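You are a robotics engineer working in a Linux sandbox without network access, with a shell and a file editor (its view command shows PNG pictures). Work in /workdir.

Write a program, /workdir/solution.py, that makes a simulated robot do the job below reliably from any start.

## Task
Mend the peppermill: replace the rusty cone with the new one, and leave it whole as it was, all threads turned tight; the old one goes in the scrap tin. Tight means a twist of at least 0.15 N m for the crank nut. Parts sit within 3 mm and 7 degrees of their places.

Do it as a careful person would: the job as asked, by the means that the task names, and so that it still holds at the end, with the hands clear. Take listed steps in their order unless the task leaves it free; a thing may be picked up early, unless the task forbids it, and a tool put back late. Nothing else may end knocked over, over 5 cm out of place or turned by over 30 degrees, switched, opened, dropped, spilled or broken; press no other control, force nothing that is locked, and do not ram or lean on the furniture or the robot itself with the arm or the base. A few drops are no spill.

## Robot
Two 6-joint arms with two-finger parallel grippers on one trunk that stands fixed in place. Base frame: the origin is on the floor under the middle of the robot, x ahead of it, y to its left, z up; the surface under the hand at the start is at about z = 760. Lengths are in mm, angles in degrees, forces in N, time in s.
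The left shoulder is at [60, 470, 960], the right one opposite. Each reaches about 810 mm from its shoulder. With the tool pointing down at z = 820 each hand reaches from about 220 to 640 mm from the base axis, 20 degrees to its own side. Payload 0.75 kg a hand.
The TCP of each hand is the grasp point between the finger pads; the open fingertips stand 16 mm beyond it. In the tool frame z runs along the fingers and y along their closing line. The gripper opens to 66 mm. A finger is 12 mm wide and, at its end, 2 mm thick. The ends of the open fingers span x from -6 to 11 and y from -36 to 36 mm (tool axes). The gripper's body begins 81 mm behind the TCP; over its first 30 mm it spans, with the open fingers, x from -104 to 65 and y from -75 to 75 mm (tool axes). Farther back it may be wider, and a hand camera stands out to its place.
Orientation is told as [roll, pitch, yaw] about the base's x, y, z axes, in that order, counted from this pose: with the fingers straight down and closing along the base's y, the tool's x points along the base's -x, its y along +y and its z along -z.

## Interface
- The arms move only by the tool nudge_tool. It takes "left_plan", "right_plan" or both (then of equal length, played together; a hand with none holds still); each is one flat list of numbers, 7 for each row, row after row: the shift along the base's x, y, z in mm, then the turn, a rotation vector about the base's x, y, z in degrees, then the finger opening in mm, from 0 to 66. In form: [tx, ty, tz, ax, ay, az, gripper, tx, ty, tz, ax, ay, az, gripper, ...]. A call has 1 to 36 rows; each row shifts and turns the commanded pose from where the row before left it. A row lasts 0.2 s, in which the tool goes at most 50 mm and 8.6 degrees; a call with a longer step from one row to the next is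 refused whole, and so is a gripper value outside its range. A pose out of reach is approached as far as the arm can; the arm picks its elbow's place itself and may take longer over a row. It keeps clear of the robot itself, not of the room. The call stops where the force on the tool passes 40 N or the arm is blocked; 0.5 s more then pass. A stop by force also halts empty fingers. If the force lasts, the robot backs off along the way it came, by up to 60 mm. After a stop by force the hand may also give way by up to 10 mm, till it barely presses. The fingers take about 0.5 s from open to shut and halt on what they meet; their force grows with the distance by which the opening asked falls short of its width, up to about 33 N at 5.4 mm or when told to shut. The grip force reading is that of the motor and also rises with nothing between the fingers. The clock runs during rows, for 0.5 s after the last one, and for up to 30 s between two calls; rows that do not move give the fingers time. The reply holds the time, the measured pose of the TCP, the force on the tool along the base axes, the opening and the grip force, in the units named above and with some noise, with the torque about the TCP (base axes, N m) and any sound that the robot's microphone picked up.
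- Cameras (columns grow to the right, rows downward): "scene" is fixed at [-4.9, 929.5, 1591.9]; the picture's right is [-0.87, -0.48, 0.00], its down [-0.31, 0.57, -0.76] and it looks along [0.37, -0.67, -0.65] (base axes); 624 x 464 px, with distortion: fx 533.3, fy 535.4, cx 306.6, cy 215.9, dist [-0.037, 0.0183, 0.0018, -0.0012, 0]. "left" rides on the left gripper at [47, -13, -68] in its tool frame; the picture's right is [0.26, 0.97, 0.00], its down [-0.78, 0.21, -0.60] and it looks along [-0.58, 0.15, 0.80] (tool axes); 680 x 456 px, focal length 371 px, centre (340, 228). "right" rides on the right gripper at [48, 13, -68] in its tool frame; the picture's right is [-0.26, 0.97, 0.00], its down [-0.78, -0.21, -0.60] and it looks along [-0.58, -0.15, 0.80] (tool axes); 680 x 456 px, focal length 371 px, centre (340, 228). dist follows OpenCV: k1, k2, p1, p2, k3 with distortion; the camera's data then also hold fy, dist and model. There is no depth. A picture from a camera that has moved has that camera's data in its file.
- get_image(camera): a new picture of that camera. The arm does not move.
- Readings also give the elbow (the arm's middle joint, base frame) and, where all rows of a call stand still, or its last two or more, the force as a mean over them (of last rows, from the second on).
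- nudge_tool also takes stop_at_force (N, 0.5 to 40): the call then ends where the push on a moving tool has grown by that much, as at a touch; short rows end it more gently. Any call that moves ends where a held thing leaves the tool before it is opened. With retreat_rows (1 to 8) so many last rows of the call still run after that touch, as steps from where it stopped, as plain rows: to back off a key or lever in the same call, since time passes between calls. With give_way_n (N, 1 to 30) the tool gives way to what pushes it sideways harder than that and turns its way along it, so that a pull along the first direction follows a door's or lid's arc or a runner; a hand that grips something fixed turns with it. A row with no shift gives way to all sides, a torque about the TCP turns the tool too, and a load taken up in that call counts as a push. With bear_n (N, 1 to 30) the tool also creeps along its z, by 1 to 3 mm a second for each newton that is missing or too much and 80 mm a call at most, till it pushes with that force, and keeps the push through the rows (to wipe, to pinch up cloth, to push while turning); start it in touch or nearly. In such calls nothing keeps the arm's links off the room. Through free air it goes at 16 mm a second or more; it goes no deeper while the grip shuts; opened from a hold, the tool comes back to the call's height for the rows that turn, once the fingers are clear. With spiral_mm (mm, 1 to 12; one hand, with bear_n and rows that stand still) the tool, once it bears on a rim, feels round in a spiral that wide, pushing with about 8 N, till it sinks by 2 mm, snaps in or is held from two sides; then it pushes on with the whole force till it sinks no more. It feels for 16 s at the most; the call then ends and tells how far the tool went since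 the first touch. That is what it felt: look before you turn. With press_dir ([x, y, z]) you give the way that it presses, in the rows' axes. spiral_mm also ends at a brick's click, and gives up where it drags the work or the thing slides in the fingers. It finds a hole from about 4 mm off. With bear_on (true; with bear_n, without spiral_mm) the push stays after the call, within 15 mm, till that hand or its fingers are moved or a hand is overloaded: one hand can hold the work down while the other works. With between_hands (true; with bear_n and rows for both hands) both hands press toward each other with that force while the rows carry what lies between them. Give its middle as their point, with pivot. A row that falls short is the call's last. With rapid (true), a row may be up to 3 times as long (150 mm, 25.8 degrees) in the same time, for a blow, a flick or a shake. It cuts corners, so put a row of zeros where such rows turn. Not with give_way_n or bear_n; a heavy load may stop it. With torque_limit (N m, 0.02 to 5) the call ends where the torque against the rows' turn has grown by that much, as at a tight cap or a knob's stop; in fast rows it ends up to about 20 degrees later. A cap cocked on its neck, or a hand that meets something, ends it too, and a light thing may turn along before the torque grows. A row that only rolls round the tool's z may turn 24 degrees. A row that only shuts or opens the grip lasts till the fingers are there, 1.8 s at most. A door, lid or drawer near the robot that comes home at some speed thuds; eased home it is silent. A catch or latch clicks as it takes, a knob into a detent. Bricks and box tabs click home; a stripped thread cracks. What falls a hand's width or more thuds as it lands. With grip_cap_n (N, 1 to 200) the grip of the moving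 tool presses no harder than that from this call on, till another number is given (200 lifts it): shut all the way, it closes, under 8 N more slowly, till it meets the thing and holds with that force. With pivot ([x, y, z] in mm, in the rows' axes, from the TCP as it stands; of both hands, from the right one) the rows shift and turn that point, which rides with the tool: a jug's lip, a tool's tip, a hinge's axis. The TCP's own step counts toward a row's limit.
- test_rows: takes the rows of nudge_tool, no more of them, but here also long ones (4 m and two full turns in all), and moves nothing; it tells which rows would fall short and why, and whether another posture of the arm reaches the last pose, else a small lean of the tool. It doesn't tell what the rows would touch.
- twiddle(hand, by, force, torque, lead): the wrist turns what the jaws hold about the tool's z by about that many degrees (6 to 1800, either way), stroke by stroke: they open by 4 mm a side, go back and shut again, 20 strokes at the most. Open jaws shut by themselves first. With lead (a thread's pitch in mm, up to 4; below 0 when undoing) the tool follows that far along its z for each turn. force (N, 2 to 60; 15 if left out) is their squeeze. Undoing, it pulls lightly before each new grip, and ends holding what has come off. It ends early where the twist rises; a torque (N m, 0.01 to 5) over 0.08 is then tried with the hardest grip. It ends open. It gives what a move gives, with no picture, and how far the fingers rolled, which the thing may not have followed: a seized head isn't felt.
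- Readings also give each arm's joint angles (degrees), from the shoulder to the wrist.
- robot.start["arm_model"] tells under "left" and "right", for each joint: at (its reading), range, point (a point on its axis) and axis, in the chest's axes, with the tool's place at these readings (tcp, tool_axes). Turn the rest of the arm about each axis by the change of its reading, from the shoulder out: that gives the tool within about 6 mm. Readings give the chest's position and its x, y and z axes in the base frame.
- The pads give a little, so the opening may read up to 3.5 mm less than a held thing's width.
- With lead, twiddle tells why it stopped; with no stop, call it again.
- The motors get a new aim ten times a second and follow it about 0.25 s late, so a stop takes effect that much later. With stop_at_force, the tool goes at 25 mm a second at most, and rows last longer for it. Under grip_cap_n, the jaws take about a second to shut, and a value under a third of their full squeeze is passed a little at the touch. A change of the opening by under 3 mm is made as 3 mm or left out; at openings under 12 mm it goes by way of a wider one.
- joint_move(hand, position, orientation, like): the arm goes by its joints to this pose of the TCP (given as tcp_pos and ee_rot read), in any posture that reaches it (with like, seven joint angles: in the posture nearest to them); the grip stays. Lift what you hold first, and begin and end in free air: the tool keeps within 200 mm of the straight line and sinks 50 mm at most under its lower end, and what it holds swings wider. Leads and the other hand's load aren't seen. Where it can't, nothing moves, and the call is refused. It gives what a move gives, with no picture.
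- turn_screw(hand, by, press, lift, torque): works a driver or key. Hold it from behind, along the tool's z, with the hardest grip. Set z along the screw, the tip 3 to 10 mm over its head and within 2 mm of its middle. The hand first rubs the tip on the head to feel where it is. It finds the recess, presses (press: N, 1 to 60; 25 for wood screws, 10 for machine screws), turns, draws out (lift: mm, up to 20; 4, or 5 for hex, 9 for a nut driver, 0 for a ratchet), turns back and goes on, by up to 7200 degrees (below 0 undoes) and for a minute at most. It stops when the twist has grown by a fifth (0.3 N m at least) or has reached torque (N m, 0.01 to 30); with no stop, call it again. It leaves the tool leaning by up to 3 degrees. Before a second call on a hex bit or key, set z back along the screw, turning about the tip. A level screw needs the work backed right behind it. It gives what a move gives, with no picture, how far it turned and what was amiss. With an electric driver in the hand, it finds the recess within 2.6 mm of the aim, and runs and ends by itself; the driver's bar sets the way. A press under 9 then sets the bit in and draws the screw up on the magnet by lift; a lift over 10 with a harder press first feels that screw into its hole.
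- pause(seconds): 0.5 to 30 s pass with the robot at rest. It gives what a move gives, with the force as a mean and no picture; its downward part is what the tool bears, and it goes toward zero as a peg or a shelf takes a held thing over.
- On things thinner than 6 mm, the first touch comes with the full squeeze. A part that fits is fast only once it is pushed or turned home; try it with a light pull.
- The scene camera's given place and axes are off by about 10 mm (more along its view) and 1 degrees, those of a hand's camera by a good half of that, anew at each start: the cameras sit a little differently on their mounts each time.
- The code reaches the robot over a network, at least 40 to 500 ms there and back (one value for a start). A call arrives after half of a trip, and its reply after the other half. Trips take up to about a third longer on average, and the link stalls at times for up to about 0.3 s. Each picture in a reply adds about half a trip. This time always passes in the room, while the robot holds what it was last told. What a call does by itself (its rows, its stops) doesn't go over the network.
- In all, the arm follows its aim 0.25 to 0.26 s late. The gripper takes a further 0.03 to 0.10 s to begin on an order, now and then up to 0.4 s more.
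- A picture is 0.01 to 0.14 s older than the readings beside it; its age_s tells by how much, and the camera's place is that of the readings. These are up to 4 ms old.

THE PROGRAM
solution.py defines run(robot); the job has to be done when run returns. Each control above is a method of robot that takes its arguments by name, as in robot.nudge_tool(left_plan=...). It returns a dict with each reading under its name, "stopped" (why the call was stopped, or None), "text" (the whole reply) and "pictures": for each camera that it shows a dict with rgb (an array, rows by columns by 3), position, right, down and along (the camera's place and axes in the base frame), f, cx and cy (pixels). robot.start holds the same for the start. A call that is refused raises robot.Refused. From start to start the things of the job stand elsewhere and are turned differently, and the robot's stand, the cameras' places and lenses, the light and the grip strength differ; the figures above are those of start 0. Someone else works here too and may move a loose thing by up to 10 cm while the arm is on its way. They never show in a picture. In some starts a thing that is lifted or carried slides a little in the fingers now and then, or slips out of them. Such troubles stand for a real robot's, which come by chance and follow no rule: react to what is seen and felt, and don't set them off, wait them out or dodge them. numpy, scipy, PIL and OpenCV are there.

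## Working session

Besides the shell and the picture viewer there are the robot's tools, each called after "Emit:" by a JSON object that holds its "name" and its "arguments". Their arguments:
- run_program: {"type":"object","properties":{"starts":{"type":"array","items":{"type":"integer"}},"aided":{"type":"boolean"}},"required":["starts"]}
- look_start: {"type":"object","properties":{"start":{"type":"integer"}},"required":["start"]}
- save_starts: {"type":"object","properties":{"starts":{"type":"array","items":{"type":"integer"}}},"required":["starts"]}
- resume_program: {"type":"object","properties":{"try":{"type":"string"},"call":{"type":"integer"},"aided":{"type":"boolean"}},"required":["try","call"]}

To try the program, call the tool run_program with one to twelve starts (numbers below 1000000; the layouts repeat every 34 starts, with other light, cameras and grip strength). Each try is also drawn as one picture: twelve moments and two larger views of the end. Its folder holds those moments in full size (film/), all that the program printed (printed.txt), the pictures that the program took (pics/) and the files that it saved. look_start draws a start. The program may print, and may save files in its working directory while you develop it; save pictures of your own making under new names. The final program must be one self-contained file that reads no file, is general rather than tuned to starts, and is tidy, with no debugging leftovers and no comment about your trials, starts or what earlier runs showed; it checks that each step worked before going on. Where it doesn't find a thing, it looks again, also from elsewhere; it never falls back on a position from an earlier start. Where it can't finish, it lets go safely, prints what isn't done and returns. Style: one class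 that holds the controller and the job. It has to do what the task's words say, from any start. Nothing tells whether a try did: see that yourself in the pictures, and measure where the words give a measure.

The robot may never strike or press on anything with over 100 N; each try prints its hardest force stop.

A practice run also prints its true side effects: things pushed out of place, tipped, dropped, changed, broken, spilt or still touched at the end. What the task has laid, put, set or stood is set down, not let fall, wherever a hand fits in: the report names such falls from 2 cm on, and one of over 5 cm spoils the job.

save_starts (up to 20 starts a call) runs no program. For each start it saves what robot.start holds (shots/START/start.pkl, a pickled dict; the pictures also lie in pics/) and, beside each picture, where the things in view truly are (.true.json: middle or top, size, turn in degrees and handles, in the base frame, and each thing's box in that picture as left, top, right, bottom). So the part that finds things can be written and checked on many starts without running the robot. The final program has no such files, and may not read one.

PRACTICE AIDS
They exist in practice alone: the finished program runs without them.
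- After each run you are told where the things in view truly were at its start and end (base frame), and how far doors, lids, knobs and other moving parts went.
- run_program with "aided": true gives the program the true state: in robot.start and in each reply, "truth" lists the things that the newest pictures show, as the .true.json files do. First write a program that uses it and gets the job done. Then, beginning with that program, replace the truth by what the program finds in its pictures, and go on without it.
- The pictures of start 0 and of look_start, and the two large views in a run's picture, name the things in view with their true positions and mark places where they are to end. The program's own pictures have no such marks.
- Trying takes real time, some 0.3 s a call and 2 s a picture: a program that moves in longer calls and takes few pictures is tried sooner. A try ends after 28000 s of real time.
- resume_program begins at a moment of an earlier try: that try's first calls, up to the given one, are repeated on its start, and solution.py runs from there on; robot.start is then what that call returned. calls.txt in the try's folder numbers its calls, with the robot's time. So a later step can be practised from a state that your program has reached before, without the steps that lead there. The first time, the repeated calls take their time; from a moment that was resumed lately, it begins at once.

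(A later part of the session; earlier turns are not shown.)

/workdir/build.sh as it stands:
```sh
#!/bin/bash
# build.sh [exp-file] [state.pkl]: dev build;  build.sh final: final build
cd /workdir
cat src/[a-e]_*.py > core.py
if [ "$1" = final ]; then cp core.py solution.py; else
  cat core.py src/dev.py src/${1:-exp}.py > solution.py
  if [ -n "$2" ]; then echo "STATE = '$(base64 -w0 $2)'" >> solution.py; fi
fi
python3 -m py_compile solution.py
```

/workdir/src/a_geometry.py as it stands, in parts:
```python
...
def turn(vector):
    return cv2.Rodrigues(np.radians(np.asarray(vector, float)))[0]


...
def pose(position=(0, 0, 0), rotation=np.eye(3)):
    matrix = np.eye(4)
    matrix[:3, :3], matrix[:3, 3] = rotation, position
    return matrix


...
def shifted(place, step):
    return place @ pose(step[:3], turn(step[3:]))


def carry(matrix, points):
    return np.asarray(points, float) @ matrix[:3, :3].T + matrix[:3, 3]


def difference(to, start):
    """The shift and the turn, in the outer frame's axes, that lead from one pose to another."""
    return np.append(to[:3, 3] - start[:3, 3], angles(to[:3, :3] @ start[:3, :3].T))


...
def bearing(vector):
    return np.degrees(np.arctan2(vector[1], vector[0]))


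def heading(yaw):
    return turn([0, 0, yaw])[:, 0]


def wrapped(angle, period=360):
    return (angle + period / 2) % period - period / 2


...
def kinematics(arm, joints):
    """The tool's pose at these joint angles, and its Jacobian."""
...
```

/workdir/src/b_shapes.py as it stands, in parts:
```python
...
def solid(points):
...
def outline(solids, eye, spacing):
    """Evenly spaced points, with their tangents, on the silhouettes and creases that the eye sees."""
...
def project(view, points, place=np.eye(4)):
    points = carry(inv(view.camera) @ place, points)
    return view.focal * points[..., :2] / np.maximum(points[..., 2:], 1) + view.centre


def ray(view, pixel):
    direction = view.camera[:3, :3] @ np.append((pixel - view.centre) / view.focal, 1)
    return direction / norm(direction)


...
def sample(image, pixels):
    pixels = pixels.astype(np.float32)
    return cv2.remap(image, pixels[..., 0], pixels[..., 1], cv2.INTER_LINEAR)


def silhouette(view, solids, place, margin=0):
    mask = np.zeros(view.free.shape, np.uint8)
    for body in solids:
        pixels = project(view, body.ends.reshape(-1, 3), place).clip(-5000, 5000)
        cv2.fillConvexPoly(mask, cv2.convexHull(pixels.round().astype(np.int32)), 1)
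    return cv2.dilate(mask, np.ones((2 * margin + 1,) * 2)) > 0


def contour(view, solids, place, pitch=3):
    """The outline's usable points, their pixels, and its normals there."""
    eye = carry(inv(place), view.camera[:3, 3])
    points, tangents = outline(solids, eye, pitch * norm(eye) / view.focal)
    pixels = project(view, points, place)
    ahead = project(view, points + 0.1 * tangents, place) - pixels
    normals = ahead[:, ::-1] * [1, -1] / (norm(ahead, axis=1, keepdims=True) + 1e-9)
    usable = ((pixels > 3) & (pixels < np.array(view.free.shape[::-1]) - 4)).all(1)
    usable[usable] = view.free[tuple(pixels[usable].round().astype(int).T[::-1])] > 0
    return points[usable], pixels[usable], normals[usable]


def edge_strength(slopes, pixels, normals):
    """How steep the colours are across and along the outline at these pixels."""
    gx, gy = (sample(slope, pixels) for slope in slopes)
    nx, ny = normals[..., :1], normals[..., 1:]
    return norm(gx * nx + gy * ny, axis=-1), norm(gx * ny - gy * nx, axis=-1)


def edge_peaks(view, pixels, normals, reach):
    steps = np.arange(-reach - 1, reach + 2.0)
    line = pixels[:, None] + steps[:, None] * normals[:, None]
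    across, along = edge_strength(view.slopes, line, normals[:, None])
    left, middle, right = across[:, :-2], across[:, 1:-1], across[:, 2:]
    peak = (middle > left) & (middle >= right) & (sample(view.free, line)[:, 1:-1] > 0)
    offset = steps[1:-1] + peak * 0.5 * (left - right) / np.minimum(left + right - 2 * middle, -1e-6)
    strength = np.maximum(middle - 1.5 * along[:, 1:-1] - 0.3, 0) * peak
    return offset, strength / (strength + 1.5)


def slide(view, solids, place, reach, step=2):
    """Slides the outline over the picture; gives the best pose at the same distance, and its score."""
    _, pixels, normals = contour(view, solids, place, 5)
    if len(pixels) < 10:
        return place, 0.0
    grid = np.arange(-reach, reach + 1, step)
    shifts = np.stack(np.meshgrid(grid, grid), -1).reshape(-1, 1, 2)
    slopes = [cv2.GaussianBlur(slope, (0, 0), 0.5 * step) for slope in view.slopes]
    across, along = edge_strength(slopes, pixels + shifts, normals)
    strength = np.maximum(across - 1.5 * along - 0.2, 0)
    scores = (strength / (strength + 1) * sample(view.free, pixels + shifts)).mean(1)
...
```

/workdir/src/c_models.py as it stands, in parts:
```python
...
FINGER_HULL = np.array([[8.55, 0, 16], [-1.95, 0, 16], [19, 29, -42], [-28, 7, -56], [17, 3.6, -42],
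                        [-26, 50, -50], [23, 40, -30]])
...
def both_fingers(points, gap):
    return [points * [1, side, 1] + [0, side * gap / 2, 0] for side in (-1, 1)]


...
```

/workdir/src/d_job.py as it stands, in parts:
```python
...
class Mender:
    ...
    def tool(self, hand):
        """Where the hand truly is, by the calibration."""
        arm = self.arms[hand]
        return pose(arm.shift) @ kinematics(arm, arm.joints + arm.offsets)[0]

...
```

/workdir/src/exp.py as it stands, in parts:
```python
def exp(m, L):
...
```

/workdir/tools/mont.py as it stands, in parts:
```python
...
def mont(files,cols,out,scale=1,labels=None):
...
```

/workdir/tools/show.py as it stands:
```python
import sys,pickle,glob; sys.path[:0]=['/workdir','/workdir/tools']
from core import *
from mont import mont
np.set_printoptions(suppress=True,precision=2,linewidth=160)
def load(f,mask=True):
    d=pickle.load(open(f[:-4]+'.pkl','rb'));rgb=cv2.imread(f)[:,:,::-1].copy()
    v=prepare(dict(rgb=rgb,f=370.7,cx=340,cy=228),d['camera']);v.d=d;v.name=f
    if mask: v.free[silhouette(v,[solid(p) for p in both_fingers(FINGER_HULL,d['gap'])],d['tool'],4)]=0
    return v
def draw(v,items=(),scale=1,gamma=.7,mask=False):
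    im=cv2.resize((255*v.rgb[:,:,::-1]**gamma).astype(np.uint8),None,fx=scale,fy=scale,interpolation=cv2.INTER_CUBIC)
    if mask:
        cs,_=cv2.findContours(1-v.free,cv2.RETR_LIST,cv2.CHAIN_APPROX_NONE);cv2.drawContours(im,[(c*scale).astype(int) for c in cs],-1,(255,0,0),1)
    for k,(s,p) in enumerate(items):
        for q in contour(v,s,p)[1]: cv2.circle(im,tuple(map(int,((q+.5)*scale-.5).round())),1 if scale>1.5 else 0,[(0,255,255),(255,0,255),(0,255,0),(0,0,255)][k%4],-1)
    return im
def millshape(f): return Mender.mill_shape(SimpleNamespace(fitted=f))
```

View /workdir/v/a.png

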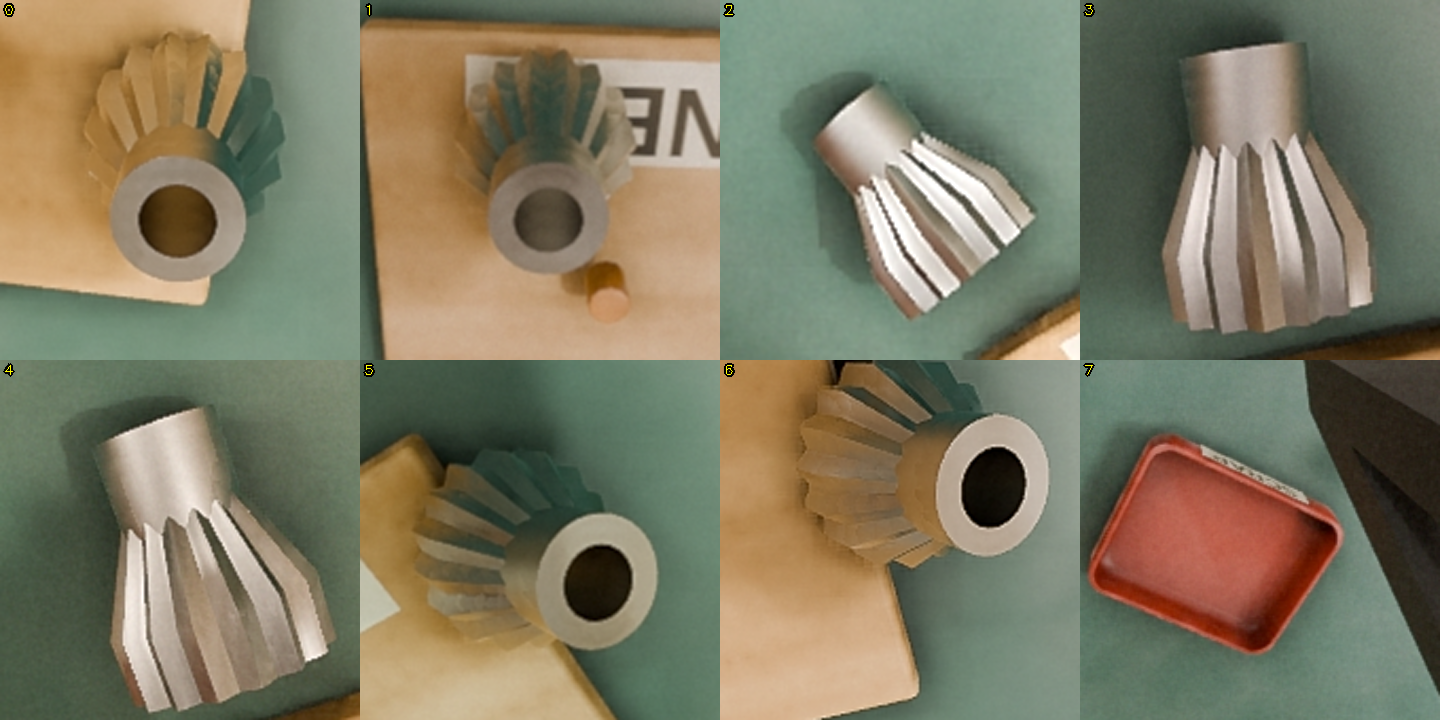

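```bash
cd /workdir; python3 - <<'E'
s=open('src/b_shapes.py').read()
s=s[:s.index('def contour(')]+'''def contour(view, solids, place, pitch=3):
    """The outline's points, their pixels, its normals there, and which of the pixels are of use."""
    eye = carry(inv(place), view.camera[:3, 3])
    points, tangents = outline(solids, eye, pitch * norm(eye) / view.focal)
    pixels = project(view, points, place)
    ahead = project(view, points + 0.1 * tangents, place) - pixels
    normals = ahead[:, ::-1] * [1, -1] / (norm(ahead, axis=1, keepdims=True) + 1e-9)
    usable = ((pixels > 3) & (pixels < np.array(view.free.shape[::-1]) - 4)).all(1)
    usable[usable] = view.free[tuple(pixels[usable].round().astype(int).T[::-1])] > 0
    return points, pixels, normals, usable


def edge_peaks(view, pixels, normals, reach):
    """Where edges cross each normal of the outline, and how strong they are."""
    steps = np.arange(-reach - 1, reach + 2.0)
    line = pixels[:, None] + steps[:, None] * normals[:, None]
    gx, gy = (sample(slope, line) for slope in view.slopes)
    nx, ny = normals[:, None, :1], normals[:, None, 1:]
    across, along = norm(gx * nx + gy * ny, axis=-1), norm(gx * ny - gy * nx, axis=-1)
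    left, middle, right = across[:, :-2], across[:, 1:-1], across[:, 2:]
    peak = (middle > left) & (middle >= right) & (sample(view.free, line)[:, 1:-1] > 0)
    offset = steps[1:-1] + peak * 0.5 * (left - right) / np.minimum(left + right - 2 * middle, -1e-6)
    strength = np.maximum(middle - 1.5 * along[:, 1:-1] - 0.3, 0) * peak
    return offset, strength / (strength + 1.5)


def edge_maps(view, border):
    """For each of twelve directions, the strength of the edges that face that way."""
    gx, gy = view.slopes
    xx, xy, yy = (gx * gx).sum(2), (gx * gy).sum(2), (gy * gy).sum(2)
    steepness = [np.sqrt(np.abs(c * c * xx + 2 * c * s * xy + s * s * yy))
                 for c, s, _ in np.float32([heading(angle) for angle in range(0, 180, 15)])]
    strengths = [np.maximum(steepness[k] - 1.5 * steepness[k - 6] - 0.3, 0) for k in range(12)]
    return [np.pad(cv2.blur(strength / (strength + 1.5), (3, 3)) * view.free, border) for strength in strengths]


def slide(view, solids, guesses, reach):
    """Slides the outline of each guess over the picture; gives score, guess and slid pose, the best first."""
    border, side = 2 * reach, 2 * reach + 1
    maps, free = edge_maps(view, border), np.pad(view.free, border).astype(np.float32)
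    eye, found = view.camera[:3, 3], []
    for guess in guesses:
        _, pixels, normals, _ = contour(view, solids, guess, 4)
        corners = pixels.round().astype(int) + reach
        inside = ((corners >= 0) & (corners <= np.array(free.shape[::-1]) - side)).all(1)
        if inside.sum() < 10:
            continue
        total, count = np.zeros((2, side, side), np.float32)
        for (x, y), k in zip(corners[inside], np.round(bearing(normals[inside].T) / 15).astype(int) % 12):
            total += maps[k][y:y + side, x:x + side]
            count += free[y:y + side, x:x + side]
        scores = total / np.maximum(count, 0.7 * len(pixels))
        shift = np.array(np.unravel_index(scores.argmax(), scores.shape)[::-1]) - reach
        middle = pixels[inside].mean(0)
        swing = turn(np.degrees(np.cross(ray(view, middle), ray(view, middle + shift))))
        found.append((scores.max(), guess, pose(eye + swing @ (guess[:3, 3] - eye), guess[:3, :3])))
    return sorted(found, key=lambda entry: -entry[0])


def refine(views, solids, guess, spread, reaches=(10, 5, 3), start=None):
    """Fits the outline to the edges nearby; spread is how far the guess may be off along and about its axes.

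    Gives the mean strength of the edges under the outline, and the pose."""
    place = guess if start is None else start
    stiffness = np.diag(1 / np.square(spread))

    def travel(to):
        return np.concatenate([np.sum((project(view, points, to) - pixels) * normals, 1)
                               for view, points, pixels, normals in traces])

    for reach in reaches:
        contours = [(view, *contour(view, solids, place)) for view in views]
        traces = [(view, points[usable], pixels[usable], normals[usable])
                  for view, points, pixels, normals, usable in contours if usable.sum() > 10]
        if not traces:
            return 0.0, guess
        offset, strength = np.concatenate([edge_peaks(view, *trace, reach) for view, _, *trace in traces], 1)
        slope = np.stack([travel(shifted(place, 0.01 * axis)) for axis in np.eye(6)], 1) / 0.01
        for width in np.geomspace(reach / 2, max(reach / 5, 0.7), 6):
            moved = travel(place)
            pull = strength * np.exp(-0.5 * ((offset - moved[:, None]) / width) ** 2)
            total = pull.sum(1)
            error = (pull * offset).sum(1) / (total + 1e-9) - moved
            weight = total / (total + 0.3) * np.minimum(total, 1) ** 0.5 / (6 * width ** 2)
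            away = difference(inv(guess) @ place, np.eye(4))
            place = shifted(place, np.linalg.solve(slope.T * weight @ slope + stiffness,
                                                   slope.T * weight @ error - stiffness @ away))
    return total.sum() / max(len(total), 0.4 * sum(len(entry[1]) for entry in contours)), place


def locate(view, solids, guesses, reach, spread, keep=4):
    """The best fits, with their scores, within reach pixels of the guesses."""
    fits = [refine([view], solids, guess, spread, start=start)
            for _, guess, start in slide(view, solids, guesses, reach)[:keep]]
    return sorted(fits, key=lambda fit: -fit[0]) or [(0.0, guesses[0])]


def tint(view):
    """Each pixel's hue and its strength of colour."""
    a, b = cv2.GaussianBlur(view.lab, (0, 0), 1.5).transpose(2, 0, 1)[1:]
    return bearing((a, b)), np.hypot(a, b)


def bare_table(view):
    """The pixels that show the smooth green of the table."""
    hue, chroma = tint(view)
    smooth = norm(np.dstack(view.slopes), axis=2) < 2.5
    green = smooth & (np.abs(wrapped(hue - 165)) < 50) & (chroma > 3)
    if not green.any():
        return green
    return green & (np.abs(wrapped(hue - 180 - np.median(wrapped(hue[green] - 180)))) < 22)


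'''
open('src/b_shapes.py','w').write(s)
s=open('tools/show.py').read()
s=s.replace("for q in contour(v,s,p)[1]:","c=contour(v,s,p)\n        for q in c[1][c[3]]:")
s+='''
def state(f):
    import __main__
    d,n,T=pickle.load(open(f,'rb'));m=Mender.__new__(Mender);m.__dict__.update(d);m.T=T;return m
def reaim(m,v):
    A=m.arms[v.d['hand']];tool=pose(A.shift)@kinematics(A,v.d['joints']+A.offsets)[0];v.camera=tool@A.mount;v.free[:]=1
    v.free[silhouette(v,[solid(p) for p in both_fingers(FINGER_HULL,v.d['gap'])],tool,4)]=0;return v
'''
open('tools/show.py','w').write(s)
E
./build.sh exp; cat > /tmp/z.py <<'E'
import sys; sys.path.insert(0,'/workdir/tools')
from show import *
ims=[];CELL=4
G=np.stack(np.meshgrid(np.arange(100,800,CELL),np.arange(-400,800,CELL),indexing='ij'),-1)
for s in (0,25,2,4,5,6,9,11):
    d=f'runs/012_start{s}/';m=state(glob.glob(d+'state*')[0]);g=sorted(glob.glob(d+'v*.png'))[:10]
    P=np.dstack([G,np.full(G.shape[:2],m.table)]);seen=np.zeros(G.shape[:2]);bare=seen.copy();col=np.zeros(G.shape[:2]+(3,))
    for k,f in enumerate(g):
        if k==4:continue
        v=reaim(m,load(f));v.free[silhouette(v,millshape(m.fitted),m.mill,5)]=0
        px=project(v,P);ok=sample(v.free,px)*(norm(P-v.camera[:3,3],axis=2)<2*(v.camera[2,3]-m.table))
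        seen+=ok;bare+=ok*sample(bare_table(v).astype(np.uint8),px);col+=ok[...,None]*sample(v.rgb,px)
    free=(bare>=.5*seen)&(seen>0)
    im=(col/np.maximum(seen,1)[...,None])[...,::-1]*255;im[free]=im[free]*.4+[150,100,0]
    ims.append(im[::-1,::-1].astype(np.uint8))
mont(ims,3,'v/a.png',1.65)
E
python3 /tmp/z.py
```

```text
(no output)
```

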